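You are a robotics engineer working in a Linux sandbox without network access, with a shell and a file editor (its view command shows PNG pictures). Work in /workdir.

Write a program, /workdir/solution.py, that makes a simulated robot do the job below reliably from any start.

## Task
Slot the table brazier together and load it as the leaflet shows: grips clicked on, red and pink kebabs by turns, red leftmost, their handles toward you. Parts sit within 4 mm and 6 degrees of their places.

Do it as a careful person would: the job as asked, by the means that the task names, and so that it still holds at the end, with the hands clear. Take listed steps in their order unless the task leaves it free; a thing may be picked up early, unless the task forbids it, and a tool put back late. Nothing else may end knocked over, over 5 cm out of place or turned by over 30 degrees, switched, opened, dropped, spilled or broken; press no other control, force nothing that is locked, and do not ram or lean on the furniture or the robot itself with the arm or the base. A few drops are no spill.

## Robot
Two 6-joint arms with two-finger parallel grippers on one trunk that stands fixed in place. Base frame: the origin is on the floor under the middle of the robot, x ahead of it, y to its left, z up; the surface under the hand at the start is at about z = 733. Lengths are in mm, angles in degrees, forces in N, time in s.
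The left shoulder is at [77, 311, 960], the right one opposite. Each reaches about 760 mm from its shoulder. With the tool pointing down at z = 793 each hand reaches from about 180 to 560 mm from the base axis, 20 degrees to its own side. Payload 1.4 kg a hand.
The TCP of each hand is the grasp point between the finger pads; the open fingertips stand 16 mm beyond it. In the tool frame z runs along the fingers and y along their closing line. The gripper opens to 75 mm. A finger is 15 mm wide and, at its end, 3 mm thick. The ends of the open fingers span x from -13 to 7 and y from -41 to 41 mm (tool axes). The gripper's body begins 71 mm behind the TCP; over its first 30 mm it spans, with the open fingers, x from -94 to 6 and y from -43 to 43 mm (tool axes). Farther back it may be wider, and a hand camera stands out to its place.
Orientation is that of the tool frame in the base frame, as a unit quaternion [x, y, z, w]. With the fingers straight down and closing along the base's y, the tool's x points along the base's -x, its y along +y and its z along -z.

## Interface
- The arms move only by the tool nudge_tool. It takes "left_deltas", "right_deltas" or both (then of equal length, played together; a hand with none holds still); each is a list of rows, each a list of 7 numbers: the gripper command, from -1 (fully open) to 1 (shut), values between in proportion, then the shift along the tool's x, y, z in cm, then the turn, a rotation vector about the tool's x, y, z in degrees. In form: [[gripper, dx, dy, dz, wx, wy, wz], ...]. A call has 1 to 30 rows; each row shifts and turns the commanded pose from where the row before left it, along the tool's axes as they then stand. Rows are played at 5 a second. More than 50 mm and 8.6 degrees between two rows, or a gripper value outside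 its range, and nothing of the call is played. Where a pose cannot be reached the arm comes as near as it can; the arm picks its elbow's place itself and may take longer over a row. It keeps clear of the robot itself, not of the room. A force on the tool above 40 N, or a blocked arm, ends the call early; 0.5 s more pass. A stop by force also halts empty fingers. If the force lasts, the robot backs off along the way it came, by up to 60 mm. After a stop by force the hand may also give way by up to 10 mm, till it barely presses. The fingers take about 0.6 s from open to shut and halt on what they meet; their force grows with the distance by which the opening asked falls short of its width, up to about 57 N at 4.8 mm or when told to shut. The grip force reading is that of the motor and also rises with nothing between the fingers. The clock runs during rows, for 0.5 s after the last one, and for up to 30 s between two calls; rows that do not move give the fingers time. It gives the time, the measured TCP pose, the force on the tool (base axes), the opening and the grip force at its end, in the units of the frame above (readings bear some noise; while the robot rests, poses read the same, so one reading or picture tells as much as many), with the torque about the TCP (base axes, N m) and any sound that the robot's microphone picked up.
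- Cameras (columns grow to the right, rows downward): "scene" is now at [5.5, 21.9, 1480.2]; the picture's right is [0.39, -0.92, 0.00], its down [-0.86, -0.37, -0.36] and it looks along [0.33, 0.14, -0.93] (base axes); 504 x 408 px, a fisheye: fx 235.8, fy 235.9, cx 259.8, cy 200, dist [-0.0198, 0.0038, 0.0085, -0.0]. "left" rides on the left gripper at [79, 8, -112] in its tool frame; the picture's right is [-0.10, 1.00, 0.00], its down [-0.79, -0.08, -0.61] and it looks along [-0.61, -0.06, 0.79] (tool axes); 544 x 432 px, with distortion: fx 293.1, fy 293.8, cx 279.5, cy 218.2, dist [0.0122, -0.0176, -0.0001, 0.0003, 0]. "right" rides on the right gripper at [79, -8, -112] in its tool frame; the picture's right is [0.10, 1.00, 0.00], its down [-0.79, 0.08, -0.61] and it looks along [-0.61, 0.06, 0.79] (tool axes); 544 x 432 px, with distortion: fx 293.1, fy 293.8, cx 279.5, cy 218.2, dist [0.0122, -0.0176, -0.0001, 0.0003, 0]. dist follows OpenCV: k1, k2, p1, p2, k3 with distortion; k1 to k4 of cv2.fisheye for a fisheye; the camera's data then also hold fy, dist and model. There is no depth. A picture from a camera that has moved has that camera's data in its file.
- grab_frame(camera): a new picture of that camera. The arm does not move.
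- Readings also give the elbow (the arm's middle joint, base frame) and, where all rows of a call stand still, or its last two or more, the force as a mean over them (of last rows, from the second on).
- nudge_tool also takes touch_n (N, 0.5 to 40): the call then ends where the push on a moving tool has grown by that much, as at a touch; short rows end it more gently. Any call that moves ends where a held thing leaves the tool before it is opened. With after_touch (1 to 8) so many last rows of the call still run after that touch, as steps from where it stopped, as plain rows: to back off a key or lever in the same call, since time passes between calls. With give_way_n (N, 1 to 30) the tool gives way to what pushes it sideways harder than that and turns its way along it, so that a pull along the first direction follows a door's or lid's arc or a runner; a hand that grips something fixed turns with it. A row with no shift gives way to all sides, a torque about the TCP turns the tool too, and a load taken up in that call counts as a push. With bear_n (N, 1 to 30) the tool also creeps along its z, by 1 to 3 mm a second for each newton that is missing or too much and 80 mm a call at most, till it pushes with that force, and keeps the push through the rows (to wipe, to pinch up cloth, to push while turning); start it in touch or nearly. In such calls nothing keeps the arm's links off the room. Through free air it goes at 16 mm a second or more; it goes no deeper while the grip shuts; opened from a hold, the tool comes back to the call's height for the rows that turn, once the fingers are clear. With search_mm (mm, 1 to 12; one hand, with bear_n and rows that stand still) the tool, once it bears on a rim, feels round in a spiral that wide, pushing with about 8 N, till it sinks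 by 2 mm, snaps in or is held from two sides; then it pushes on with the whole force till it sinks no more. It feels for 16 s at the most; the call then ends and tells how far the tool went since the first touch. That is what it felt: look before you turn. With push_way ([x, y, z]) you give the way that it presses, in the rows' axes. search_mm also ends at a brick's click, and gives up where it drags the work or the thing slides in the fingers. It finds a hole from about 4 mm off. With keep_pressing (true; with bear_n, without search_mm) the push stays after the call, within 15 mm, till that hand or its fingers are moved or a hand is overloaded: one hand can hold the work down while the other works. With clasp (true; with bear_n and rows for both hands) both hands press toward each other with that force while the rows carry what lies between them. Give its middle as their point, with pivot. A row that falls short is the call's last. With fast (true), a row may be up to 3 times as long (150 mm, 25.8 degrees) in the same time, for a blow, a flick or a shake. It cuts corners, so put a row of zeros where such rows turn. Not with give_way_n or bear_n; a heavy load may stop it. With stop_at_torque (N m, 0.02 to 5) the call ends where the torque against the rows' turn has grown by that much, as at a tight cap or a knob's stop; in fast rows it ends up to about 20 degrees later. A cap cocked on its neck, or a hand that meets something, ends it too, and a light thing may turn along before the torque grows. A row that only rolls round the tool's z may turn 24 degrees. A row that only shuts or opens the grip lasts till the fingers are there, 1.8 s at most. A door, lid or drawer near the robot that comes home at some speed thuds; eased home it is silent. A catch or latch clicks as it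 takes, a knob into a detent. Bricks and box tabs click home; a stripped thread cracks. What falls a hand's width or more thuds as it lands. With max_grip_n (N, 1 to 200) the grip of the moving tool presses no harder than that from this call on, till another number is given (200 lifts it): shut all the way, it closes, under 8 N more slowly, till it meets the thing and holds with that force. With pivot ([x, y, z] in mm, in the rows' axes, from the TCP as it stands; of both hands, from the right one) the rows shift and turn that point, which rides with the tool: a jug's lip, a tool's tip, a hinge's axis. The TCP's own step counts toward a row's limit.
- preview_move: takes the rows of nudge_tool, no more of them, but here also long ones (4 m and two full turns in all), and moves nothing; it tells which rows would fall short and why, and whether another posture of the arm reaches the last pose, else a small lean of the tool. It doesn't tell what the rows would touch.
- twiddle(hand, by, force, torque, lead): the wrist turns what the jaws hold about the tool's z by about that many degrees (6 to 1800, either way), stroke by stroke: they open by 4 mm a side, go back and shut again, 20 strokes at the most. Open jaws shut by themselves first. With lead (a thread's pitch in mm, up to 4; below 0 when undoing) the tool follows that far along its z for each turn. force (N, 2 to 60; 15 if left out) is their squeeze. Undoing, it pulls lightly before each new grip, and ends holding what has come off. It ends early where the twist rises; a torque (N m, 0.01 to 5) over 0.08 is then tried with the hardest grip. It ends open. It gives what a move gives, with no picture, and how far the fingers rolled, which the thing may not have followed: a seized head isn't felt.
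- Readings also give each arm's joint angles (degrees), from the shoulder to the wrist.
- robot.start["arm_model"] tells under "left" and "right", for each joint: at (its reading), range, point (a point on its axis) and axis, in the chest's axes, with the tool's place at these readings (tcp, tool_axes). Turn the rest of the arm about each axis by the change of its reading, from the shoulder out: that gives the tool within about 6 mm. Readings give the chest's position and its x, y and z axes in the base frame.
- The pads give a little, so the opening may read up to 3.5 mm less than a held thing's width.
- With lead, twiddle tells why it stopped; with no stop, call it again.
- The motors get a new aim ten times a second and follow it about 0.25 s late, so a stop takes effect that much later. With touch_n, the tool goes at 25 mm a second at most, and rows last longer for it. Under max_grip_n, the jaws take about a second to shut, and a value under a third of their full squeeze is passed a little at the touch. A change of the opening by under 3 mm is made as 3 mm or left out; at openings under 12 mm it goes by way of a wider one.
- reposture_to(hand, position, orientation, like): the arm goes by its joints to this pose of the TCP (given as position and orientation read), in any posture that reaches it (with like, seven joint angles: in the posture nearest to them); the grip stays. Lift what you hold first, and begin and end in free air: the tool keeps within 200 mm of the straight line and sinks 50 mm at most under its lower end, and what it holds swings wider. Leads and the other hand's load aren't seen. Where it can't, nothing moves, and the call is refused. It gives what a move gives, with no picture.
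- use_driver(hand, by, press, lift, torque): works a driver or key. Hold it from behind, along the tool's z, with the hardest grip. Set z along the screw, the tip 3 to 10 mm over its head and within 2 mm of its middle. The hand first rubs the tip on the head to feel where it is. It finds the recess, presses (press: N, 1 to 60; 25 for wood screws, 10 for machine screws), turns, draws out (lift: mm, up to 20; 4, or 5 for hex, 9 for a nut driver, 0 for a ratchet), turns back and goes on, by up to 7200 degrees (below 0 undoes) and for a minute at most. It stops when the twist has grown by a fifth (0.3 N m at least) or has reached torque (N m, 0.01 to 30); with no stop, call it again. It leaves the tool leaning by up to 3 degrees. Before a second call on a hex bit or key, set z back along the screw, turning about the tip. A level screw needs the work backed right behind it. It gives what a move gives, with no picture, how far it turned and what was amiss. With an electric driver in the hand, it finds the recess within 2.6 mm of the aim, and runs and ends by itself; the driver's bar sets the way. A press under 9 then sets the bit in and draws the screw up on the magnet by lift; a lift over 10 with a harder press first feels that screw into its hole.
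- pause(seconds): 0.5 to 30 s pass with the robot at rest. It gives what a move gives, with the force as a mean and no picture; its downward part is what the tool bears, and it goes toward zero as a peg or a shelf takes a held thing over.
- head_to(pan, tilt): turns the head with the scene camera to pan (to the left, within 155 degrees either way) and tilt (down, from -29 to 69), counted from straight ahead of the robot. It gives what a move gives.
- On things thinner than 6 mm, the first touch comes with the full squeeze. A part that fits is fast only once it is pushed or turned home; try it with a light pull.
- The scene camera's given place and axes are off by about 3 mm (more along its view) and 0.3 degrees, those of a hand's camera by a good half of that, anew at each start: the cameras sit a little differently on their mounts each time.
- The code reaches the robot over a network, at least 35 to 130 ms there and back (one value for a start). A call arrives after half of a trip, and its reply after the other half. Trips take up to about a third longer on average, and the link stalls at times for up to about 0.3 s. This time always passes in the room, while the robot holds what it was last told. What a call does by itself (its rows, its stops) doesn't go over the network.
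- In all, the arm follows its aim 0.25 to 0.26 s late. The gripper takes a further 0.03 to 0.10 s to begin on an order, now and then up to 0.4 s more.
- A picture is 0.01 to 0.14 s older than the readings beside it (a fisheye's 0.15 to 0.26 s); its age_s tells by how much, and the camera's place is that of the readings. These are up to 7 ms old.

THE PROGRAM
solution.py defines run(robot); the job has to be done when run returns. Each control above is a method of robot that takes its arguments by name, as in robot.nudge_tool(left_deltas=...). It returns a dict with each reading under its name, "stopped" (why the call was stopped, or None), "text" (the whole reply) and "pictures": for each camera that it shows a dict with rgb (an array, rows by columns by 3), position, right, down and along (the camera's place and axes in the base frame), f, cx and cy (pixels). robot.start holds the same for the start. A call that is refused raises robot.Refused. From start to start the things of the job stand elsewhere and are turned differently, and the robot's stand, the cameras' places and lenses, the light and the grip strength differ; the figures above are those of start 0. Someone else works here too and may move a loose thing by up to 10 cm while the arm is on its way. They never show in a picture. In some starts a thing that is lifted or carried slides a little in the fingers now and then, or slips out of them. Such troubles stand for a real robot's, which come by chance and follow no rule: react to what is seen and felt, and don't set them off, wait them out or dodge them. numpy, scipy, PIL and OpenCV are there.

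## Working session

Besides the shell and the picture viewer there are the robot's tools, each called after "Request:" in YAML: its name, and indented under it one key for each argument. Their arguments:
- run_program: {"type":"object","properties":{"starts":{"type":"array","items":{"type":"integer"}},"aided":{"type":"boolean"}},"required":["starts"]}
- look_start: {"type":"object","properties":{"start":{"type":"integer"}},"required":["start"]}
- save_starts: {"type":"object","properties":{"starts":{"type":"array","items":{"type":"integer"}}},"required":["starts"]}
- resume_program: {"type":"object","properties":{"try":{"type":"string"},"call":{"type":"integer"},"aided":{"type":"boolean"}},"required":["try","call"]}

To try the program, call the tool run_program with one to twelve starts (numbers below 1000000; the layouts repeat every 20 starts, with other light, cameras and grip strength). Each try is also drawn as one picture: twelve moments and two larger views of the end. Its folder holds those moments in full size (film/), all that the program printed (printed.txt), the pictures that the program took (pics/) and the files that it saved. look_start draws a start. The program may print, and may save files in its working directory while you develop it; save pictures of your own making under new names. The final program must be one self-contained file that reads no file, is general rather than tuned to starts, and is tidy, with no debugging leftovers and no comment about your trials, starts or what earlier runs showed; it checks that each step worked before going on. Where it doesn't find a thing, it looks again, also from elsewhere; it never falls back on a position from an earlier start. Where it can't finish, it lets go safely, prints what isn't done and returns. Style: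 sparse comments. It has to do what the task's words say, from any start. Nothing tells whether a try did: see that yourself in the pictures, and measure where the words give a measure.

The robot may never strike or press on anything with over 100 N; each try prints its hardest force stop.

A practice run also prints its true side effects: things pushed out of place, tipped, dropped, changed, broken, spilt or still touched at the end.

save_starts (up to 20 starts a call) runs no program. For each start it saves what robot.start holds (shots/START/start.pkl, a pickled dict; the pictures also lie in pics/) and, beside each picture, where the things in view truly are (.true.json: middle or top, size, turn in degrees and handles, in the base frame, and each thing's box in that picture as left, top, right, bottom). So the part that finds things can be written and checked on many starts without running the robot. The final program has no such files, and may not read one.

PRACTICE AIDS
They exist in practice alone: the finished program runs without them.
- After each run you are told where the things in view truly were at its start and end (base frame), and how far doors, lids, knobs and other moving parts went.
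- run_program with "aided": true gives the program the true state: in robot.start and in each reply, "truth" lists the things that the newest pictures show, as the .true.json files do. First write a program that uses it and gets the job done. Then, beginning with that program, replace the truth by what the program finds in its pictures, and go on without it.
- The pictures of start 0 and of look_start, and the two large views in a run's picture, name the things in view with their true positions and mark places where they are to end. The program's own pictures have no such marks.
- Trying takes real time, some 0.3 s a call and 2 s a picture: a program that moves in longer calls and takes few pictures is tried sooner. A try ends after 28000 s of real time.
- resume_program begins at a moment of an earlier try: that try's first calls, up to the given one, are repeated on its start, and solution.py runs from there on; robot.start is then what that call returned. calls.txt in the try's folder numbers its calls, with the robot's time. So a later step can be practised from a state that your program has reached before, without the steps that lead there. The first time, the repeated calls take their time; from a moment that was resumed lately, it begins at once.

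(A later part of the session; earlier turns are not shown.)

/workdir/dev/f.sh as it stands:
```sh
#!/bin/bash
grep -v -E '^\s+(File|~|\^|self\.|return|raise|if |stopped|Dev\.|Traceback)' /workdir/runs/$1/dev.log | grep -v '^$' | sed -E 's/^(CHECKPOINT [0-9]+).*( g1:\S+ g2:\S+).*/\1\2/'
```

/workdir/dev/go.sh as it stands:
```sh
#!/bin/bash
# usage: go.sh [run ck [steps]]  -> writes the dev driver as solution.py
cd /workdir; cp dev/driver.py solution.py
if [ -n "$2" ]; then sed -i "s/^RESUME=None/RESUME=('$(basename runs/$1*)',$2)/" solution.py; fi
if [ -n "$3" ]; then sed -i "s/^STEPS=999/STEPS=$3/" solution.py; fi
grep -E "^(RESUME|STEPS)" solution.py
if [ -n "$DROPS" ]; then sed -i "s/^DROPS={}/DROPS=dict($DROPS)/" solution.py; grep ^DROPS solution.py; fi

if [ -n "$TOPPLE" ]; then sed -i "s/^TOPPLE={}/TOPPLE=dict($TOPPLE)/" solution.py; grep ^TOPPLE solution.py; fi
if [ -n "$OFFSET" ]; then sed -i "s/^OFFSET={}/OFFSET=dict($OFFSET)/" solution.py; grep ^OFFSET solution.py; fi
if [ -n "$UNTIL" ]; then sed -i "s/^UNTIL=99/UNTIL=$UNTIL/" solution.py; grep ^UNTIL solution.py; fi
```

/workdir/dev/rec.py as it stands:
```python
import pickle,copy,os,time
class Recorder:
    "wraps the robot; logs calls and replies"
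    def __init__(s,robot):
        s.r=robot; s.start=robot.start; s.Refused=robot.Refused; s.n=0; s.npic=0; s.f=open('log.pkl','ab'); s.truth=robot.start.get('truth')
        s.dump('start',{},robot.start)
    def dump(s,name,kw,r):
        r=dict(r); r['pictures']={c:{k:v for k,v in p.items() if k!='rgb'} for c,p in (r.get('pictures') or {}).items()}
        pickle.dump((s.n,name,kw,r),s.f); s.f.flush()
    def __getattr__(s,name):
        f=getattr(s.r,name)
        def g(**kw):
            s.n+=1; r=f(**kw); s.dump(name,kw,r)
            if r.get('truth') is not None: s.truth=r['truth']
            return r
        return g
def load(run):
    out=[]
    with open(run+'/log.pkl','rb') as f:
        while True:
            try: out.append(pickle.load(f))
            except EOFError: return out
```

View /workdir/v/o.png

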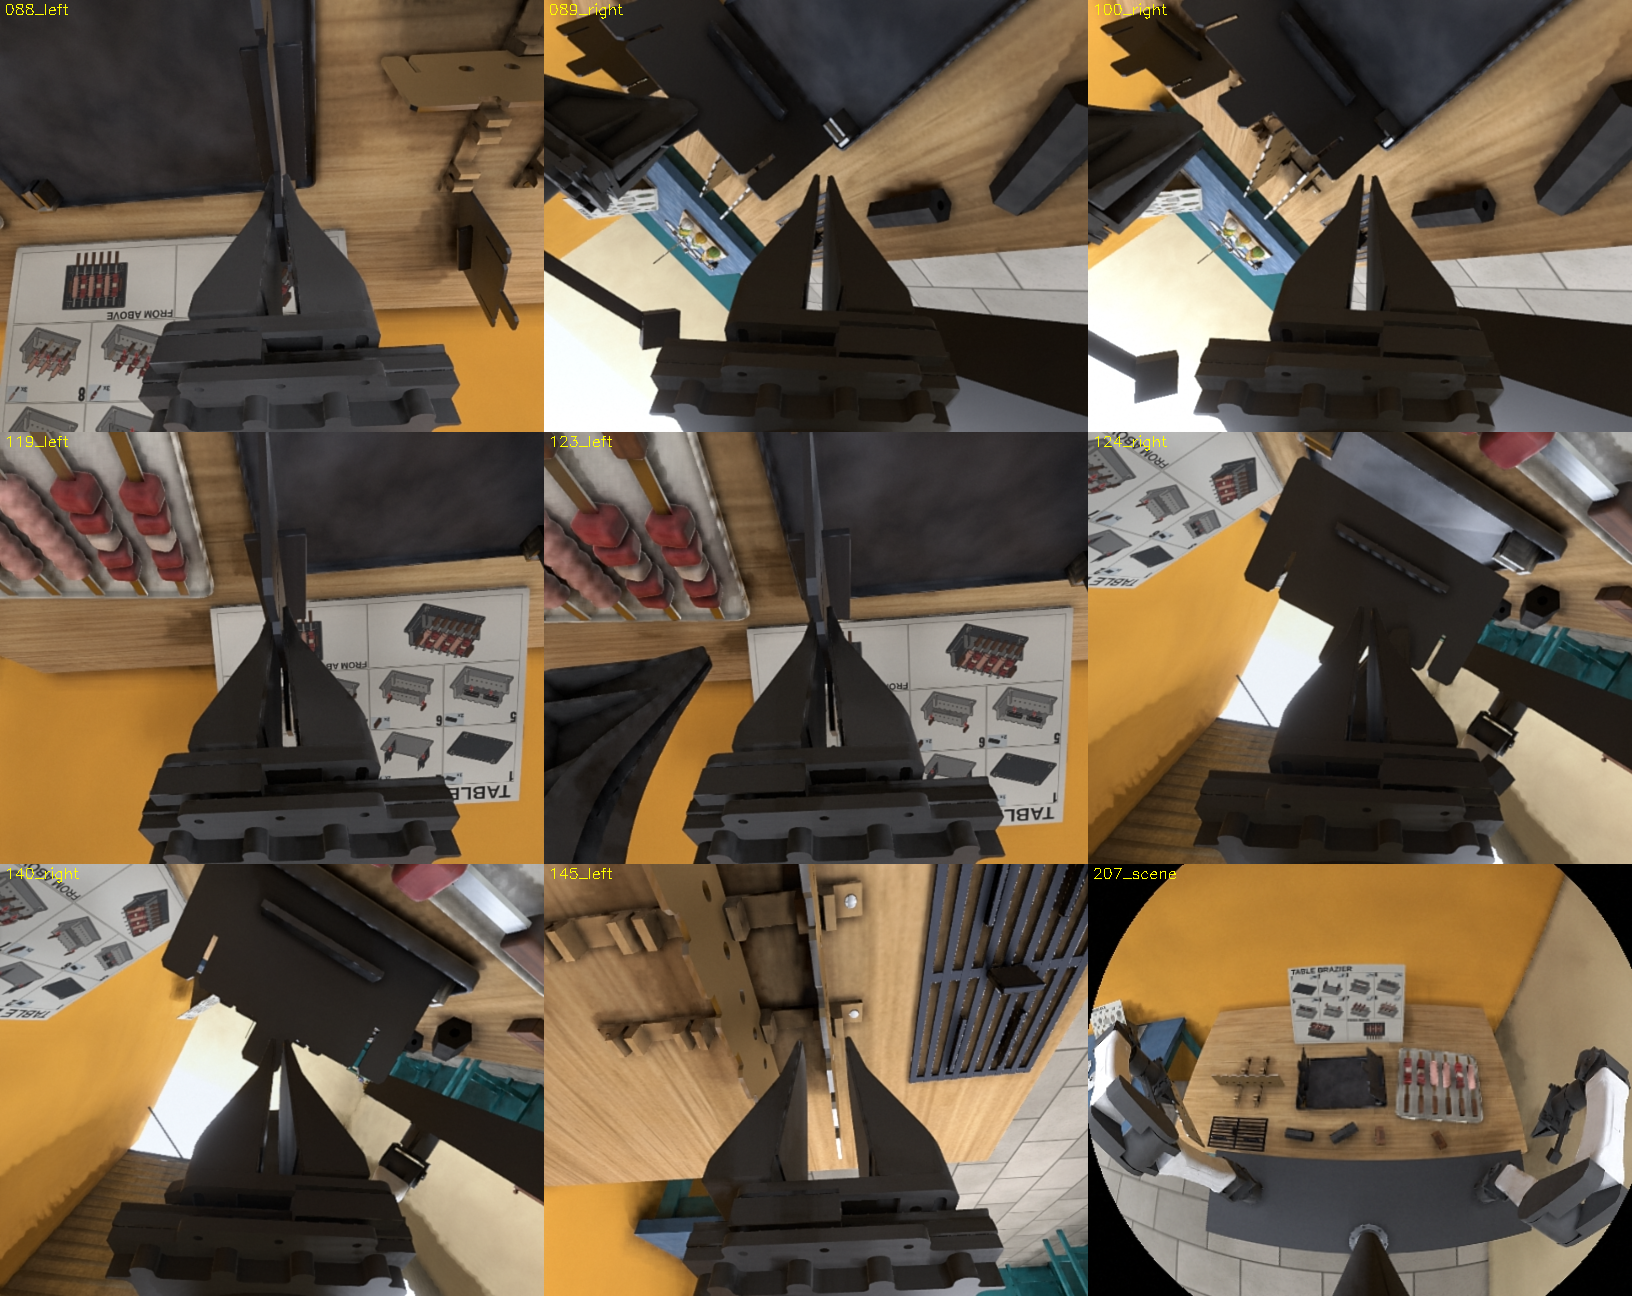

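Request:
resume_program:
  try: "074_start330"
  call: 135
  aided: true

```text
start 330: the program crashed; ended at 272 s after 1 calls; force stops 0; side effects: mangal side is still touched; picture: runs/075_start330/film.png
truly, at the start (base frame, mm): brazier base middle [439.0, 113.0, 747.0], turned -93.0 degrees; brazier end plate middle [500.0, 430.0, 801.0], turned -90.0 degrees; notched side plate middle [390.0, 430.0, 776.0], turned -90.0 degrees; brazier end plate middle [652.0, 434.0, 795.0], turned 22.0 degrees; notched side plate middle [445.0, 430.0, 776.0], turned -90.0 degrees; coal grate middle [259.0, 447.0, 749.0], turned -89.0 degrees; charcoal briquette middle [264.0, 214.0, 749.0], turned -97.0 degrees; charcoal briquette middle [273.0, 75.0, 749.0], turned 124.0 degrees; lamb cube kebab middle [468.0, -134.0, 751.0], turned -96.0 degrees; minced kebab middle [459.0, -227.0, 751.0], turned -96.0 degrees; lamb cube kebab middle [463.0, -181.0, 751.0], turned -96.0 degrees; minced kebab middle [444.0, -368.0, 751.0], turned -96.0 degrees; lamb cube kebab middle [449.0, -321.0, 751.0], turned -96.0 degrees; minced kebab middle [454.0, -274.0, 751.0], turned -96.0 degrees; wooden carrying grip middle [269.0, -36.0, 739.0], turned -177.0 degrees; wooden carrying grip middle [249.0, -222.0, 739.0], turned 25.0 degrees
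truly, at the end (base frame, mm): brazier base middle [462.0, 93.0, 747.0], turned -87.0 degrees; brazier end plate middle [456.0, 214.0, 804.0], turned -177.0 degrees; notched side plate middle [397.0, 89.0, 881.0], turned 93.0 degrees; brazier end plate middle [472.0, -39.0, 804.0], turned 3.0 degrees; notched side plate middle [445.0, 430.0, 776.0], turned -90.0 degrees; coal grate middle [259.0, 447.0, 749.0], turned -89.0 degrees; charcoal briquette middle [264.0, 214.0, 749.0], turned -97.0 degrees; charcoal briquette middle [273.0, 75.0, 749.0], turned 124.0 degrees; lamb cube kebab middle [468.0, -134.0, 751.0], turned -96.0 degrees; minced kebab middle [459.0, -227.0, 751.0], turned -96.0 degrees; lamb cube kebab middle [463.0, -181.0, 751.0], turned -96.0 degrees; minced kebab middle [444.0, -368.0, 751.0], turned -96.0 degrees; lamb cube kebab middle [449.0, -321.0, 751.0], turned -96.0 degrees; minced kebab middle [454.0, -274.0, 751.0], turned -96.0 degrees; wooden carrying grip middle [269.0, -36.0, 739.0], turned -177.0 degrees; wooden carrying grip middle [249.0, -222.0, 739.0], turned 25.0 degrees
{'name': 'brazier base', 'centre': [462.0, 93.0, 747.0], 'size': [300.0, 205.0, 29.0], 'yaw': -87.0, 'tilt': 0, 'foot_top_z': [733.0, 762.0]}
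{'name': 'brazier end plate', 'centre': [456.0, 214.0, 804.0], 'size': [180.0, 32.0, 125.0], 'yaw': -177.0, 'tilt': 0, 'foot_top_z': [741.0, 866.0]}
{'name': 'notched side plate', 'centre': [397.0, 89.0, 881.0], 'size': [280.0, 3.0, 75.0], 'yaw': 93.0, 'tilt': 1, 'foot_top_z': [843.0, 920.0]}
{'name': 'brazier end plate', 'centre': [472.0, -39.0, 804.0], 'size': [180.0, 32.0, 125.0], 'yaw': 3.0, 'tilt': 0, 'foot_top_z': [741.0, 866.0]}
{'name': 'notched side plate', 'centre': [445.0, 430.0, 776.0], 'size': [280.0, 3.0, 75.0], 'yaw': -90.0, 'tilt': 0, 'foot_top_z': [739.0, 814.0]}
Traceback (most recent call last):
  File "solution.py", line 5, in run
    print(r["left_position"], r["left_orientation"], r["left_wrist_force"])
          ~^^^^^^^^^^^^^^^^^
KeyError: 'left_position'
```

```bash
cd /workdir; UNTIL=2 bash dev/go.sh; cat dev/hook.py; cat runs/074_start330/pics/123_left.json
```

```text
RESUME=None
STEPS=999
UNTIL=2
import sys,os,time,pickle; sys.path[:0]=['/workdir/src','/workdir/dev']
import d_vision, g_looking
from draw import *
from rec import Recorder
np.set_printoptions(precision=1,suppress=True,linewidth=170)
LOG=None; T0=time.time()
def log(*a):
    global LOG
    if LOG is None: LOG=open('dev.log','a')
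    print(*a,file=LOG,flush=True)
def truth_things(B,truth,sig=1.5,seed=0):
    cnt={}; rng=np.random.default_rng(seed)
    for t in truth:
        k,T=true_pose(t); sg=[sig,sig,.3,.1,.1,1]
        if 'plate' in k: sg=[sig,sig,.5,1,.3,1]
        if k in('grate','briquette','grip'): T[2,3]+=TABLE-carry(T,SHAPES[k].corners)[:,2].min()
        if t['tilt']>45: sg=[sig,.5,sig,.5,1,.5] if k=='grip' else [2,2,2,2,2,2]
        if 'kebab' in k:
            sg=[2,sig,.5,3,1,1]; T[2,3]=751.7
        cnt[k]=cnt.get(k,0)+1; n=k if k in('base','grate') else f'{k}{cnt[k]}'; B.put(n,k,T,sg)
        if k=='end_plate' and t['tilt'] in(98,99) and t['centre'][2]<=745: snap(B,n)
    sp=min(B.named('side_plate'),key=lambda n:B.pose(n)[0,3])
    B.put('rack','rack',shift(*B.pose(sp)[:2,3],TABLE)@turn('z',-90),[1]*6)
    kb=B.named('red_kebab','pink_kebab')
    B.put('tray','tray',shift(*np.mean([carry(B.pose(n),[[-35,0,0]])[0] for n in kb],0)[:2],TABLE)@turn('z',heading(B.pose(kb[0]))),[2,2,.3,.1,.1,1])
    B.fence=np.array([B.pose('tray')[1,3]-380,B.pose('rack')[1,3]+450])
def watch(cls):
    "logs each observation and keeps picture + belief"
    pic,obs=cls.picture,cls.observe
    def picture(s,c):
        s._view=pic(s,c); s._before=pickle.dumps(slim(s.belief)); return s._view
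    def observe(s,c,focus=(),*a,**k):
        r=obs(s,c,focus,*a,**k); n=s.robot.n
        txt=' '.join(f"{short(n_)}{'*' if n_ in focus else ''}:{f.seen:.0f}/{f.quality*100:.0f}/{f.step:.1f}" for n_,f in r.items())
        log(f'  [{n}] {c[0].upper()} {txt}')
        v=s._view; os.makedirs('obs',exist_ok=True)
        pickle.dump((c,dict(rgb=v.rgb.astype('u1'),f=v.focal[0],fy=v.focal[1],cx=v.centre[0],cy=v.centre[1],dist=v.dist,model='fish' if v.fisheye else ''),s._before,slim(s.belief),txt),open(f'obs/{n}.pk','wb'))
        return r
    cls.picture,cls.observe=picture,observe
def slim(B):
    import copy; B=copy.copy(B); return B
def slim_view(v):
    import copy; v=copy.copy(v); v.rgb=v.log=v.features=None; return v
def short(n): return {'end_':'E','side':'S','grat':'G','briq':'Q','grip':'g','red_':'r','pink':'p','base':'B','tray':'T'}.get(n[:4],n)+(n[-1] if n[-1].isdigit() else '')
def checkpoint(R,tag=''):
    d={k:v for k,v in R.__dict__.items() if k not in('robot','_view','_before','reply','view','shots')}
    d['lens']={k:slim_view(v) for k,v in d['lens'].items()}; pickle.dump(d,open(f'ck{R.robot.n}.pk','wb')); log(f'CHECKPOINT {R.robot.n} {tag} t={time.time()-T0:.0f} M{__import__("resource").getrusage(0).ru_maxrss//1000}')
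def restore(R,run,n):
    R.__dict__.update(pickle.load(open(f'/workdir/runs/{run}/ck{n}.pk','rb'))); R.robot.n=n; up(R.belief); R.take(R.robot.start)
    for p in R.placed.values(): p.__dict__.setdefault('on','base')
    R.missed=[m for m in R.missed if len(m)==3]
def state(R,h):
    r=R.reply; return f"lag{R.lag(h)} F{np.array(r[h+'_wrist_force'])} w{r[h+'_grip_width']} gf{r[h+'_gripper_force']} {r['stopped'] or ''}"
def snap(B,name):
    T=B.pose(name); p=T[:3,3]
    W=shift(p[0],p[1],0)@turn('z',heading(T))@turn('x',99.0); W[2,3]+=TABLE-carry(W,B.shape(name).corners)[:,2].min()
    B.put(name,'end_plate',W,[.2]*6); B.loosen(name,[1.5,1.5,0,0,0,1],shift(*carry(W,[(0,0,62)])[0]))
def upgrade(R):
    B=R.belief
    up(B)
def up(B):
    B.__dict__.setdefault('on_edge',set())
    if not hasattr(B,'pressing'): B.pressing=dict.fromkeys(HANDS,0.0)
    if not hasattr(B,'quirky'):
        B.quirky=dict.fromkeys(HANDS,np.zeros(6))
        for h in HANDS: B.renew((h,'quirk'),[.01]*6)
    return B
def tr(R,key):
    return [(t['centre'],t['yaw'],t['tilt']) for t in R.robot.truth if key in t['name']]

def err(B,n,tr):
    k=B.things[n].kind; T=B.pose(n); c=carry(T,[SHAPES[k].middle])[0]
    ts=[true_pose(t)[1] for t in tr if KIND.get(t['name'])==k]
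    if not ts: return ''
    W=min(ts,key=lambda W:norm(carry(W,[SHAPES[k].middle])[0]-c))
    return f"{norm(carry(W,[SHAPES[k].middle])[0]-c):.0f}/{abs(wrap(heading(T)-heading(W),180)):.0f}"+(f"/{np.arccos(np.clip(T[:3,2]@W[:3,2],-1,1))/DEG:.0f}" if k in('grip','end_plate') else '')
def errs(B,tr): return ' '.join(f'{short(n)}:{err(B,n,tr)}' for n in B.things if err(B,n,tr))
def notes():
    for m in ('g_looking','i_handling','j_job'): __import__(m).note=lambda *a:log('   ',*a)
{"position": [306.3, -23.0, 915.4], "right": [0.0482, 0.9981, 0.0384], "down": [0.4133, -0.055, 0.909], "along": [0.9093, -0.028, -0.4151], "f": 293.1, "cx": 279.5, "cy": 218.2, "fy": 293.8, "dist": [0.0122, -0.0176, -0.0001, 0.0003, 0], "model": "radial", "age_s": 0.105}
```

Request:
run_program:
  starts: [330]
  aided: true

```text
start 330: the program ran to its end; ended at 205 s after 103 calls; force stops 0; side effects: none; picture: runs/076_start330/film.png
truly, at the start (base frame, mm): brazier base middle [439.0, 113.0, 747.0], turned -93.0 degrees; brazier end plate middle [500.0, 430.0, 801.0], turned -90.0 degrees; notched side plate middle [390.0, 430.0, 776.0], turned -90.0 degrees; brazier end plate middle [652.0, 434.0, 795.0], turned 22.0 degrees; notched side plate middle [445.0, 430.0, 776.0], turned -90.0 degrees; coal grate middle [259.0, 447.0, 749.0], turned -89.0 degrees; charcoal briquette middle [264.0, 214.0, 749.0], turned -97.0 degrees; charcoal briquette middle [273.0, 75.0, 749.0], turned 124.0 degrees; lamb cube kebab middle [468.0, -134.0, 751.0], turned -96.0 degrees; minced kebab middle [459.0, -227.0, 751.0], turned -96.0 degrees; lamb cube kebab middle [463.0, -181.0, 751.0], turned -96.0 degrees; minced kebab middle [444.0, -368.0, 751.0],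 turned -96.0 degrees; lamb cube kebab middle [449.0, -321.0, 751.0], turned -96.0 degrees; minced kebab middle [454.0, -274.0, 751.0], turned -96.0 degrees; wooden carrying grip middle [269.0, -36.0, 739.0], turned -177.0 degrees; wooden carrying grip middle [249.0, -222.0, 739.0], turned 25.0 degrees
truly, at the end (base frame, mm): brazier base middle [462.0, 93.0, 747.0], turned -87.0 degrees; brazier end plate middle [457.0, 214.0, 804.0], turned -177.0 degrees; notched side plate middle [390.0, 430.0, 776.0], turned -90.0 degrees; brazier end plate middle [469.0, -29.0, 804.0], turned 3.0 degrees; notched side plate middle [445.0, 430.0, 776.0], turned -90.0 degrees; coal grate middle [259.0, 447.0, 749.0], turned -89.0 degrees; charcoal briquette middle [264.0, 214.0, 749.0], turned -97.0 degrees; charcoal briquette middle [273.0, 75.0, 749.0], turned 124.0 degrees; lamb cube kebab middle [468.0, -134.0, 751.0], turned -96.0 degrees; minced kebab middle [459.0, -227.0, 751.0], turned -96.0 degrees; lamb cube kebab middle [463.0, -181.0, 751.0], turned -96.0 degrees; minced kebab middle [444.0, -368.0, 751.0], turned -96.0 degrees; lamb cube kebab middle [449.0, -321.0, 751.0], turned -96.0 degrees; minced kebab middle [454.0, -274.0, 751.0], turned -96.0 degrees; wooden carrying grip middle [269.0, -36.0, 739.0], turned -177.0 degrees; wooden carrying grip middle [249.0, -222.0, 739.0], turned 25.0 degrees
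```

```bash
cd /workdir; bash dev/f.sh 076_start330 | cut -c1-220; cat dev/rec.py; cat src/c_belief.py
```

```text
CHECKPOINT 0  clock 0  t=0 M121
    fills
  [6] R G:57/95/0.4 T:19/93/0.8 p3:25/91/0.6 p1:22/100/0.2 p2:21/97/0.1 r3:21/83/0.2
  [8] R B:25/100/1.7 T:17/88/1.6 Q2:15/100/0.9 g2:13/86/0.6 g1:11/90/1.2 r1:11/93/0.6
  [10] R T:20/94/0.6 p1:25/97/2.3 p3:24/96/1.2 r3:23/85/1.0 p2:23/100/1.2 r2:13/80/0.3
  [12] R p3:24/95/0.6 T:15/100/1.0 r3:19/87/0.4 p1:17/97/0.3 p2:13/100/0.3 r2:9/72/0.7
  [14] R p3:25/98/1.7 T:15/100/1.2 p1:22/96/1.2 r3:20/78/0.8 p2:18/100/1.3 r2:12/89/0.5
  [16] R T:18/90/1.2 B:22/98/1.0 r1:16/95/0.7 g2:13/70/1.2 p2:12/89/0.6 g1:12/87/0.2
  [19] L S1:61/85/0.2 S2:48/88/0.2 B:22/98/0.2 r1:16/88/0.3 T:10/85/0.4 r2:13/81/0.5
  [21] L B:30/96/1.6 p2:23/91/0.5 p1:23/91/0.6 T:17/98/0.8 r2:20/92/0.5 Q2:18/100/0.6
  [23] L G:75/86/0.7 B:24/94/1.3 Q1:20/99/0.7
  [25] L G:57/99/1.3 Q1:18/94/0.6 S1:40/83/1.7 S2:37/86/0.8 B:13/87/0.4 Q2:11/100/0.5
  [27] L G:96/84/0.7 Q1:16/95/0.6 B:14/93/0.6 S2:34/88/1.5 S1:34/83/0.8 Q2:9/96/0.4
  [29] L G:52/84/0.8 Q1:21/94/2.0 B:14/95/0.7 S2:29/90/1.1 S1:27/85/0.5 Q2:11/96/0.6
  [34] L S2:51/87/0.6 S1:24/80/0.4 B:11/99/0.3
  [36] L G:84/83/0.9 S1:34/89/2.8 S2:32/78/0.7
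  [38] L G:88/77/1.7 Q1:17/97/1.6 Q2:16/97/0.7 S1:32/91/2.0
  [40] L B:21/87/0.4 T:12/90/0.3 S2:37/85/0.7 S1:36/85/0.5
    end plates {'end_plate1': np.float64(0.7698094760849257), 'end_plate2': np.float64(0.7711039125155502)}
CHECKPOINT 40 g1:6/0/180 g2:6/1/1
    slide [467.5  89.9] -87.70030577798174 [25. 31. 39. 26.] [2.]
  [43] L Q1:24/99/0.8 Q2:11/96/0.1 B*:16/100/2.0
    at grasp [ 0.  -0.3 -0.4]
    closed 2.7 [-0.5 -0.3 -0.1 -0.  -0.1  0.1]
    slid [-0.7 -0.6 -0.4 -0.3  0.1  0.4] [-0.2 -0.2 -0.5 -3.8 -0.6  0.6]
  [56] L Q1:14/100/0.7 Q2:15/97/0.6 B*:17/88/0.8
CHECKPOINT 56 g1:6/0/180 g2:6/1/1
    choose ('left', 'end_plate1') flat [  1.4   0.  103.9 179.3   0.  -15.7] 1.0
  [59] L G:55/88/0.5 E2:39/83/2.3 S1:47/87/0.9 E1*:38/85/0.9
    at grasp [-0.9  0.3 -0.4]
    closed 2.7 [-0.4 -0.6 -2.6 -0.3 -0.   0. ]
  [64] L G:53/90/0.8 E2:38/79/1.5 S1:47/89/1.0 E1*:36/91/1.0
    in hand 2.7 [-1.4 -0.  -2.4 -0.1 -0.2  0.1] 
CHECKPOINT 64 g1:6/0/180 g2:6/1/1
    put end_plate1 left ('end_plate', 0) [0.3 inf]
  [66] L E2:24/73/0.9 S2:29/88/1.3 E1*:36/94/0.6 B*:16/93/0.7
    blind [ 1.1  0.9 28.8 -0.1 -0.  -0.1]
  [69] L E2:25/73/1.2 S2:29/88/2.6 E1*:34/94/0.9 B*:16/95/1.1
  [70] R G:18/88/0.6 Q1:21/99/0.6 E2:27/81/0.5 E1*:37/86/1.0 B*:11/92/1.0
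    mouth [ 0.4  0.4 29.5 -0.1 -0.   0. ] [0.3 0.2 0.4 0.1 0.2 0.1]
    dip (0, 0) [-1.2 -1.  10.2 -0.2  0.1  0. ] [1.1 0.8 0.2]
    down [-1.4 -1.9 -1.8 -0.2 -0.   0.1] [1.4 1.7 1.2]
  [77] R G:16/89/0.2 Q1:21/99/0.3 E2:31/77/0.6 E1*:40/78/2.3
    placed [-0.5 -0.3 -1.2 -0.9 -0.  -0. ]
CHECKPOINT 77 g1:6/0/180 g2:6/1/1
    choose ('left', 'end_plate2') flat [ 39.    0.   86.9 173.9   0.  -46.6] 2.9
  [81] L E2*:47/90/1.2
    at grasp [ 1.4 -0.  -0.3]
    closed 2.7 [ 1.3 -0.9 -0.7  0.2  0.3 -0.1]
  [87] L E2*:37/94/0.7
    in hand 2.7 [ 1.1 -0.1 -0.3 -0.   0.5  0.2] 
CHECKPOINT 87 g1:6/0/180 g2:6/1/1
    put end_plate2 left ('end_plate', 1) [0.9 inf]
  [89] L p2:14/96/0.8 T:10/100/0.3 r2:15/89/0.4 E2*:38/84/0.5 B*:9/100/1.2
    blind [ 1.4 -1.1 26.1  0.2 -0.3  0.1]
  [92] L r1:20/92/0.8 r2:16/83/0.8 p2:13/94/0.2 E2*:38/78/0.2 B*:10/96/1.3
  [93] R T:11/100/0.7 r2:15/90/0.4 r1:15/86/0.5 E2*:43/81/1.8 B*:8/96/0.7
    mouth [ 1.5 -0.3 27.   0.3  0.  -0.1] [0.6 0.2 0.4 0.1 0.2 0.1]
    dip (0, 0) [-1.  -0.2 12.  -0.1 -0.1 -0. ] [1.2 0.1 2.1]
    down [-0.3 -0.7 -1.1 -0.1 -0.1 -0. ] [0.5 0.5 2. ]
  [103] R T:11/98/0.2 r2:15/90/0.4 r1:15/85/0.2 E2*:46/87/1.9
    placed [ 0.1  0.2 -0.8 -0.6  0.   0.1]
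CHECKPOINT 103 g1:6/0/180 g2:6/1/1
CHECKPOINT 103 end t=180 M322
import pickle,copy,os,time
class Recorder:
    "wraps the robot; logs calls and replies"
    def __init__(s,robot):
        s.r=robot; s.start=robot.start; s.Refused=robot.Refused; s.n=0; s.npic=0; s.f=open('log.pkl','ab'); s.truth=robot.start.get('truth')
        s.dump('start',{},robot.start)
    def dump(s,name,kw,r):
        r=dict(r); r['pictures']={c:{k:v for k,v in p.items() if k!='rgb'} for c,p in (r.get('pictures') or {}).items()}
        pickle.dump((s.n,name,kw,r),s.f); s.f.flush()
    def __getattr__(s,name):
        f=getattr(s.r,name)
        def g(**kw):
            s.n+=1; r=f(**kw); s.dump(name,kw,r)
            if r.get('truth') is not None: s.truth=r['truth']
            return r
        return g
def load(run):
    out=[]
    with open(run+'/log.pkl','rb') as f:
        while True:
            try: out.append(pickle.load(f))
            except EOFError: return out
from b_shapes import *  # DEV


# ---------------------------------------------------------------- belief

CAMERA_PLACE = {"left": (79, 7.7, -112), "right": (79, -7.7, -112)}
ARM_ERRORS = dict(zero=[0.7, 0.7, 0.7, 2.4, 2.4, 3.6], sag=[0.04, 0.08, 0.3, 0.6], stand=[15, 15, 12, 0.5, 1.1, 0.01],
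                  play=[0.08, 0.08, 0.08, 0.1, 0.1, 0.1], mount=[1.2, 1.2, 1.9, 0.2, 0.2, 0.2], quirk=[0.01] * 6)
QUIRK_SIZE, QUIRK_WIDTH = np.array([0.9, 0.5, 0.5, 0.6, 0.6, 0.5]), np.array([22, 22, 22, 60, 60, 60])
SAG = np.array([0.05, 0.03, 0.55, 0.8])
MASS = dict(end_plate=(0.45, (0, 0, 47)), side_plate=(0.45, (0, 0, 37)), grate=(0.45, (0, 0, 3)),
            briquette=(0.07, (0, 0, 0)), red_kebab=(0.08, (-10, 0, 0)), pink_kebab=(0.08, (-10, 0, 0)))


class Belief:
    """Extended Kalman filter over the errors of arms and cameras and the poses of all things."""

    def __init__(self):
        self.x, self.P, self.blocks = np.zeros(0), np.zeros((0, 0)), {}
        self.things, self.joints, self.opening, self.mounts, self.on_edge = {}, {}, {}, {}, set()
        self.pressing, self.quirky = dict.fromkeys(HANDS, 0.0), dict.fromkeys(HANDS, np.zeros(6))
        self.fence, self.floor, self.front = np.array([-600.0, 800.0]), TABLE, 180.0
        for hand in HANDS:
            for part, sigma in ARM_ERRORS.items():
                self.renew((hand, part), sigma)
            usual = shift(400, 250 * SIDE[hand], 850) @ DOWN
            self.joints[hand] = backward(hand, usual)[0]
            self.constrain(hand, None, usual, [6, 6, 6, 99, 99, 99])
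        self.renew(("scene", "mount"), [3, 3, 5, 0.35, 0.35, 0.35])

    def renew(self, key, sigma):
        if key not in self.blocks:
            self.blocks[key] = slice(len(self.x), len(self.x) + len(sigma))
            self.x, self.P = np.pad(self.x, (0, len(sigma))), np.pad(self.P, (0, len(sigma)))
        b = self.blocks[key]
        self.x[b] = self.P[b] = self.P[:, b] = 0
        self.P[b, b] = np.diag(np.square(sigma))

    def value(self, *key):
        return self.x[self.blocks[key]]

    def fade(self, key, keep, sigma):
        b = self.blocks[key]
        self.x[b] *= keep
        self.P[b] *= keep[:, None]
        self.P[:, b] *= keep
        self.P[b, b] += np.diag(np.square(sigma))

    def read(self, hand, tool, opening):
        joints = backward(hand, tool)[0]
        moved = np.abs(joints - self.joints[hand])
        keep = np.exp(-moved / 20 - moved.sum() / 200)
        self.fade((hand, "play"), keep, np.sqrt(1 - keep ** 2) * ARM_ERRORS["play"])
        self.joints[hand], self.opening[hand] = joints, opening

    def quirk_share(self, hand, joints):
        return np.exp(-norm((joints - self.quirky[hand]) / QUIRK_WIDTH) ** 2)[..., None]

    def doubt_arm(self, hand, size):
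        """Allows for an error of the arm that holds only near its present posture."""
        self.fade((hand, "quirk"), self.quirk_share(hand, self.joints[hand]), size * QUIRK_SIZE)
        self.quirky[hand] = self.joints[hand]

    def held(self, hand):
        return [name for name, thing in self.things.items() if thing.parent == hand]

    def torques(self, hand, joints, links=True):
        """Torque on the joints from pressing down, from what the hand holds and perhaps from the arm itself, N m."""
        frames = chain(hand, joints)
        origin = [f[..., :3, 3] for f in frames]
        masses = [(1, 1.0, (origin[1] + origin[2]) / 2), (2, 1.2, (origin[2] + origin[3]) / 2),
                  (3, 0.6, origin[4]), (5, 0.7, carry(frames[6], [(-38, 0, -95)])[..., 0, :])] * links
        masses.append((5, -self.pressing[hand] / 9.81, carry(frames[6], [(0, 0, 10)])[..., 0, :]))
        for name in self.held(hand):
            thing = self.things[name]
            mass, point = MASS.get(thing.kind, (0, (0, 0, 0)))
            masses.append((5, mass, carry(frames[6] @ thing.local, [point])[..., 0, :]))
        out = np.zeros_like(joints)
        for k in range(1, 6):
            axis = frames[k][..., :3, "xyz".index(LINKS[k][0])]
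            for link, mass, p in masses:
                if link >= k:
                    lever = p - origin[k]
                    out[..., k] += 0.00981 * mass * (lever[..., 0] * axis[..., 1] - lever[..., 1] * axis[..., 0])
        return out

    def joint_error(self, hand, joints):
        torque = self.torques(hand, joints)[..., 1:5]
        error = self.quirk_share(hand, joints) * self.value(hand, "quirk")
        error += self.value(hand, "zero") + self.value(hand, "play")
        error[..., 1:5] += torque * (SAG + self.value(hand, "sag"))
        return error, torque

    def stand(self, hand):
        return shift(*shoulder(hand)) @ from_vector(self.value(hand, "stand")) @ shift(*-shoulder(hand))

    def true_tool(self, hand, joints):
        return self.stand(hand) @ forward(hand, joints + self.joint_error(hand, joints)[0])

    def solve(self, hand, T):
        """Motor angles that put the tool truly at T, and the degrees to spare."""
        true, stretch = backward(hand, inv(self.stand(hand)) @ T)
        joints = true - self.joint_error(hand, true)[0]
        joints = true - self.joint_error(hand, joints)[0]
        limit = np.minimum(joints - LIMITS[0], LIMITS[1] - joints).min(-1)
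        return joints, np.minimum(limit, stretch / 2)

    def locate(self, name):
        """Pose of a hand, camera or thing, and how it moves with the state."""
        G = np.zeros((6, len(self.x)))
        if name is None:
            return np.eye(4), G
        if name in HANDS:
            error, torque = self.joint_error(name, self.joints[name])
            frames = self.stand(name) @ np.array(chain(name, self.joints[name] + error))
            twists = np.column_stack([adjoint(f)[:, 3 + "xyz".index(link[0])] for f, link in zip(frames, LINKS)])
            G[:, self.blocks[name, "zero"]] = G[:, self.blocks[name, "play"]] = twists
            G[:, self.blocks[name, "quirk"]] = twists * self.quirk_share(name, self.joints[name])
            G[:, self.blocks[name, "sag"]] = twists[:, 1:5] * torque
            G[:, self.blocks[name, "stand"]] = adjoint(shift(*frames[0][:3, 3]))
            return frames[6], G
        if name in self.things:
            parent, local, key = self.things[name].parent, self.things[name].local, (name,)
        else:
            parent, local, key = name[0] if name[0] in HANDS else None, self.mounts[name[0]], name
        T, G = self.locate(parent)
        T = T @ local
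        G[:, self.blocks[key]] += adjoint(T @ shift(*self.value(*key)[:3]))
        return T @ from_vector(self.value(*key)), G

    def pose(self, name):
        return self.locate(name)[0]

    def shape(self, name):
        if name in HANDS:
            return hand_shape(name, round(4 * self.opening[name]) / 4)
        return (ON_EDGE if name in self.on_edge else SHAPES)[self.things[name].kind]

    def named(self, *kinds):
        return [name for name, thing in self.things.items() if thing.kind in kinds]

    def put(self, name, kind, T, sigma, parent=None):
        """Starts a thing afresh at T (given in the parent's frame), with deviations along its own axes."""
        self.things[name] = SimpleNamespace(kind=kind, parent=parent, local=np.array(T))
        self.renew((name,), sigma)

    def attach(self, name, parent):
        (T, G), (F, H), b = self.locate(name), self.locate(parent), self.blocks[name,]
        A = np.eye(len(self.x))
        A[b] = adjoint(inv(T)) @ (G - H)
        self.P = A @ self.P @ A.T
        self.x[b] = 0
        self.things[name].parent, self.things[name].local = parent, inv(F) @ T

    def loosen(self, name, sigma, axes=None):
        """Allows for a motion of the thing, along its own axes or along those of the pose `axes`."""
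        A = np.eye(6) if axes is None else adjoint(inv(self.pose(name)) @ axes)
        b = self.blocks[name,]
        self.P[b, b] += A @ np.diag(np.square(sigma)) @ A.T

    def relative(self, name, other, at=np.eye(4)):
        """Pose of `name` seen from `other`, and its Jacobian along the axes of `at` on `name`."""
        (T, G), (F, H) = self.locate(name), self.locate(other)
        return inv(F) @ T @ at, adjoint(inv(T @ at)) @ (G - H)

    def spread(self, name, other=None, at=np.eye(4)):
        H = self.relative(name, other, at)[1]
        return np.sqrt(np.maximum(np.diag(H @ self.P @ H.T), 0))

    def constrain(self, name, other, wanted, sigma, at=np.eye(4)):
        """Takes in that frame `at` on the thing stands at `wanted` on the other, within sigma."""
        T, H = self.relative(name, other, at)
        K = self.P @ H.T @ np.linalg.inv(H @ self.P @ H.T + np.diag(np.square(sigma)))
        self.x += K @ to_vector(inv(T) @ wanted)
        self.P -= K @ H @ self.P
        self.P = (self.P + self.P.T) / 2

    def solids(self, names, near=None, reach=0.0):
        """Face planes of the named things' solids, perhaps only of things near some points."""
        parts = []
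        for name in names:
            T, s = self.pose(name), self.shape(name)
            if near is None or norm(near - carry(T, [s.middle])).min() < s.radius + reach:
                parts.append((s.planes @ inv(T), s.counts, s.colours, np.full(len(s.counts), name)))
        if not parts:
            return None
        planes, counts, colours, owners = (np.concatenate(column) for column in zip(*parts))
        return SimpleNamespace(planes=planes, starts=np.cumsum(counts) - counts, counts=counts, colours=colours,
                               owners=owners)
```

```bash
cd /workdir; cat > solution.py <<'EOF'
def run(robot):
    r=robot.start
    print(r.get("left_position"), r.get("left_wrist_force"))
    r=robot.grab_frame(camera="scene")
    for t in r.get("truth",[]):
        if "end plate" in t["name"]: print(t["centre"],t["yaw"],t["tilt"])
    robot.grab_frame(camera="right")
EOF
```

```text
(no output)
```

Request:
resume_program:
  try: "074_start330"
  call: 106
  aided: true

```text
start 330: the program ran to its end; ended at 217 s after 2 calls; force stops 0; side effects: mangal end is still touched; picture: runs/077_start330/film.png
truly, at the start (base frame, mm): brazier base middle [439.0, 113.0, 747.0], turned -93.0 degrees; brazier end plate middle [500.0, 430.0, 801.0], turned -90.0 degrees; notched side plate middle [390.0, 430.0, 776.0], turned -90.0 degrees; brazier end plate middle [652.0, 434.0, 795.0], turned 22.0 degrees; notched side plate middle [445.0, 430.0, 776.0], turned -90.0 degrees; coal grate middle [259.0, 447.0, 749.0], turned -89.0 degrees; charcoal briquette middle [264.0, 214.0, 749.0], turned -97.0 degrees; charcoal briquette middle [273.0, 75.0, 749.0], turned 124.0 degrees; lamb cube kebab middle [468.0, -134.0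, 751.0], turned -96.0 degrees; minced kebab middle [459.0, -227.0, 751.0], turned -96.0 degrees; lamb cube kebab middle [463.0, -181.0, 751.0], turned -96.0 degrees; minced kebab middle [444.0, -368.0, 751.0], turned -96.0 degrees; lamb cube kebab middle [449.0, -321.0, 751.0], turned -96.0 degrees; minced kebab middle [454.0, -274.0, 751.0], turned -96.0 degrees; wooden carrying grip middle [269.0, -36.0, 739.0], turned -177.0 degrees; wooden carrying grip middle [249.0, -222.0, 739.0], turned 25.0 degrees
truly, at the end (base frame, mm): brazier base middle [462.0, 93.0, 747.0], turned -87.0 degrees; brazier end plate middle [456.0, 214.0, 804.0], turned -177.0 degrees; notched side plate middle [390.0, 430.0, 776.0], turned -90.0 degrees; brazier end plate middle [467.0, -33.0, 827.0], turned 3.0 degrees; notched side plate middle [445.0, 430.0, 776.0], turned -90.0 degrees; coal grate middle [259.0, 447.0, 749.0], turned -89.0 degrees; charcoal briquette middle [264.0, 214.0, 749.0], turned -97.0 degrees; charcoal briquette middle [273.0, 75.0, 749.0], turned 124.0 degrees; lamb cube kebab middle [468.0, -134.0, 751.0], turned -96.0 degrees; minced kebab middle [459.0, -227.0, 751.0], turned -96.0 degrees; lamb cube kebab middle [463.0, -181.0, 751.0], turned -96.0 degrees; minced kebab middle [444.0, -368.0, 751.0], turned -96.0 degrees; lamb cube kebab middle [449.0, -321.0, 751.0], turned -96.0 degrees; minced kebab middle [454.0, -274.0, 751.0], turned -96.0 degrees; wooden carrying grip middle [269.0, -36.0, 739.0], turned -177.0 degrees; wooden carrying grip middle [249.0, -222.0, 739.0], turned 25.0 degrees
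[430.4, -33.1, 849.9] [4.9, -5.2, -5.1]
[456.0, 214.0, 804.0] -177.0 0
[467.0, -33.0, 827.0] 3.0 0
```

```bash
cd /workdir; cat dev/draw.py | head -60; cat dev/show.py; grep -n "base" src/b_shapes.py; sed -n '/^def base_shape/,/^def [a-z]*_shape/p' src/b_shapes.py
```

```text
import sys; sys.path.insert(0,'/workdir/src')
from d_vision import *
def overlay(belief,view,names=None,scale=2,gamma=.7,text='',crop=None):
    names=names or list(belief.things)+([view.camera] if view.camera in HANDS else [])
    im=cv2.resize(view.rgb[:,:,::-1],None,fx=scale,fy=scale,interpolation=cv2.INTER_CUBIC)
    im=(255*(np.clip(im,0,255)/255.)**gamma).astype('u1')
    E=visible_edges(belief,view,names)
    if E is not None:
        for p,c in zip(E.uv,E.contrast):
            cv2.circle(im,tuple(np.round(((p+.5)*scale-.5)*16).astype(int)),int(12+3*scale),(0,255,0) if norm(c) else (255,255,0),-1,cv2.LINE_AA,4)
    if view.camera in HANDS: im=np.ascontiguousarray(im[::-1,::-1])
    if crop is not None: im=np.ascontiguousarray(im[int(crop[1]*scale):int(crop[3]*scale),int(crop[0]*scale):int(crop[2]*scale)])
    for i,t in enumerate(text.split('\n')): cv2.putText(im,t,(5,16+16*i),0,.5,(0,0,0),3); cv2.putText(im,t,(5,16+16*i),0,.5,(0,255,255),1)
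    return im
def sheet(ims,cols,out):
    H=max(i.shape[0] for i in ims);W=max(i.shape[1] for i in ims)
    ims=[np.pad(i,((0,H-i.shape[0]),(0,W-i.shape[1]),(0,0))) for i in ims]
    while len(ims)%cols: ims.append(np.zeros_like(ims[0]))
    cv2.imwrite(out,np.vstack([np.hstack(ims[i:i+cols]) for i in range(0,len(ims),cols)]))
def tool_of(d,h):
    T=shift(*d[h+'_position']); T[:3,:3]=Rotation.from_quat(d[h+'_orientation']).as_matrix(); return T
def feed(B,d):
    for h in HANDS: B.read(h,tool_of(d,h),d[h+'_grip_width'])
def mounts(B,d):
    for c,p in d['pictures'].items():
        C=frame(p['right'],p['down'],p['along'],p['position']); U,_,V=np.linalg.svd(C[:3,:3]); C[:3,:3]=U@V
        if c in HANDS:
            C=inv(tool_of(d,c))@C; C[:3,3]=CAMERA_PLACE[c]
        B.mounts[c]=C
KIND={'brazier base':'base','brazier end plate':'end_plate','notched side plate':'side_plate','coal grate':'grate','charcoal briquette':'briquette','wooden carrying grip':'grip','lamb cube kebab':'red_kebab','minced kebab':'pink_kebab'}
def true_pose(t):
    k=KIND[t['name']]; T=shift(*t['centre'])@turn('z',t['yaw'])@turn('x',t['tilt'])
    if 'kebab' in k: T=T@turn('z',90)
    return k,T@shift(*-SHAPES[k].middle)
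# show.py RUN n1 n2 ... [-s scale] [-c cols] [-b (prior)] [-r raw]
from draw import *
import pickle,sys,glob
a=sys.argv[1:]; opt=lambda k,d:(type(d)(a.pop(a.index(k)+1)),a.remove(k))[0] if k in a else d
sc=opt('-s',1.0); cols=opt('-c',3); crop=opt('-x',''); flags=[x for x in a if x[0]=='-']; a=[x for x in a if x[0]!='-']
run=sorted(glob.glob(f'/workdir/runs/*{a[0]}*'))[-1]; ims=[]
for n in a[1:]:
    c,p,b0,B,txt=pickle.load(open(f'{run}/obs/{n}.pk','rb'))
    if '-b' in flags: B=pickle.loads(b0)
    from hook import up; up(B)
    if '-r' in flags: B.things={'x':SimpleNamespace(kind='grip',parent=None,local=np.eye(4))}; B.renew(('x',),[1]*6)
    ims.append(overlay(B,View(c,p),list(B.things),scale=sc,text=f'{n} {txt}',crop=[int(x) for x in crop.split(',')] if crop else None))
sheet(ims,min(cols,len(ims)),'/workdir/v/o.png')
114:def base_shape():
232:SHAPES = dict(base=base_shape(), end_plate=end_plate_shape(), side_plate=side_plate_shape(), grate=grate_shape(),
def base_shape():
    s = Shape()
    s.block((-148, 148), (-100.5, 100.5), (4, FLOOR), DARK)
    s.prism(rounded(150, 102.5, 10), (12, 17.3), DARK, ends=(1,), face=0)
    for a in (1, -1):
        s.block((-144, 144), sorted((a * 98.5, a * 102.5)), (5.5, 17.3), DARK)
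        s.block(sorted((a * 146, a * 150)), (-96, 96), (5.5, 17.3), DARK)
        for b in (1, -1):
            x0, x1 = a * END_X - 8, a * END_X + 8
            s.block((x0, x1), sorted((b * 70, b * 97)), (FLOOR, 29), ANY)
            for x, out in ((x0, -1), (x1, 1)):
                s.line((x, b * 70, 29), (x, b * 97, 29), ((out, 0, 0), UP), ANY, (25, 4))
            s.line((x0, b * 97, 29), (x1, b * 97, 29), ((0, b, 0), UP), ANY, (25, 4))
    s.slack = 1.3
    s.prism(rounded(150, 102.5, 10), (10, 15), DARK, ends=(0,))
    return s.finish(20)


def end_plate_shape():
    s = Shape()
    s.prism(mirrored([(90, 0), (90, 91), (86, 95), (70, 95), (67, 92), (67, 60), (63, 60), (63, 92), (60, 95),
                      (15, 95), (15, 121), (11, TAB_TOP)]), (-1.5, 1.5), DARK, UPRIGHT)
    for xs, zs in [((-90, 90), (0, 60)), ((-63, 63), (60, 95)), ((67, 90), (60, 95)), ((-90, -67), (60, 95)),
                   ((-15, 15), (95, TAB_TOP))]:
        s.block(xs, (-1.5, 1.5), zs, DARK)
    s.block((-45, 45), (-16, 16), (LEDGE - 4, LEDGE), DARK, edges=True)
    return s.finish()


def side_plate_shape():
    s = Shape()
    half = [(117, 0), (120, 3), (120, 30), (124, 30), (124, 3), (127, 0), (140, 0), (140, 71), (136, 75)]
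    for x in NOTCHES[:2:-1]:
        half += [(x + 9, 75), (x + 6, NOTCH), (x - 6, NOTCH), (x - 9, 75)]
    s.prism(mirrored(half), (-1.5, 1.5), ANY, UPRIGHT)
    for x, _, z in HOLES:
        s.prism(circle(4.5, 8, x, z)[::-1], (-1.5, 1.5), ANY, UPRIGHT)
    for xs, zs in [((-120, 120), (0, 30)), ((124, 140), (0, 30)), ((-140, -124), (0, 30)), ((-140, 140), (30, NOTCH))]:
        s.block(xs, (-1.5, 1.5), zs, ANY)
    for a, b in zip((-148,) + NOTCHES, NOTCHES + (148,)):
        s.block((a + 8, b - 8), (-1.5, 1.5), (NOTCH, 75), ANY)
    return s.finish()


def grate_shape():
```

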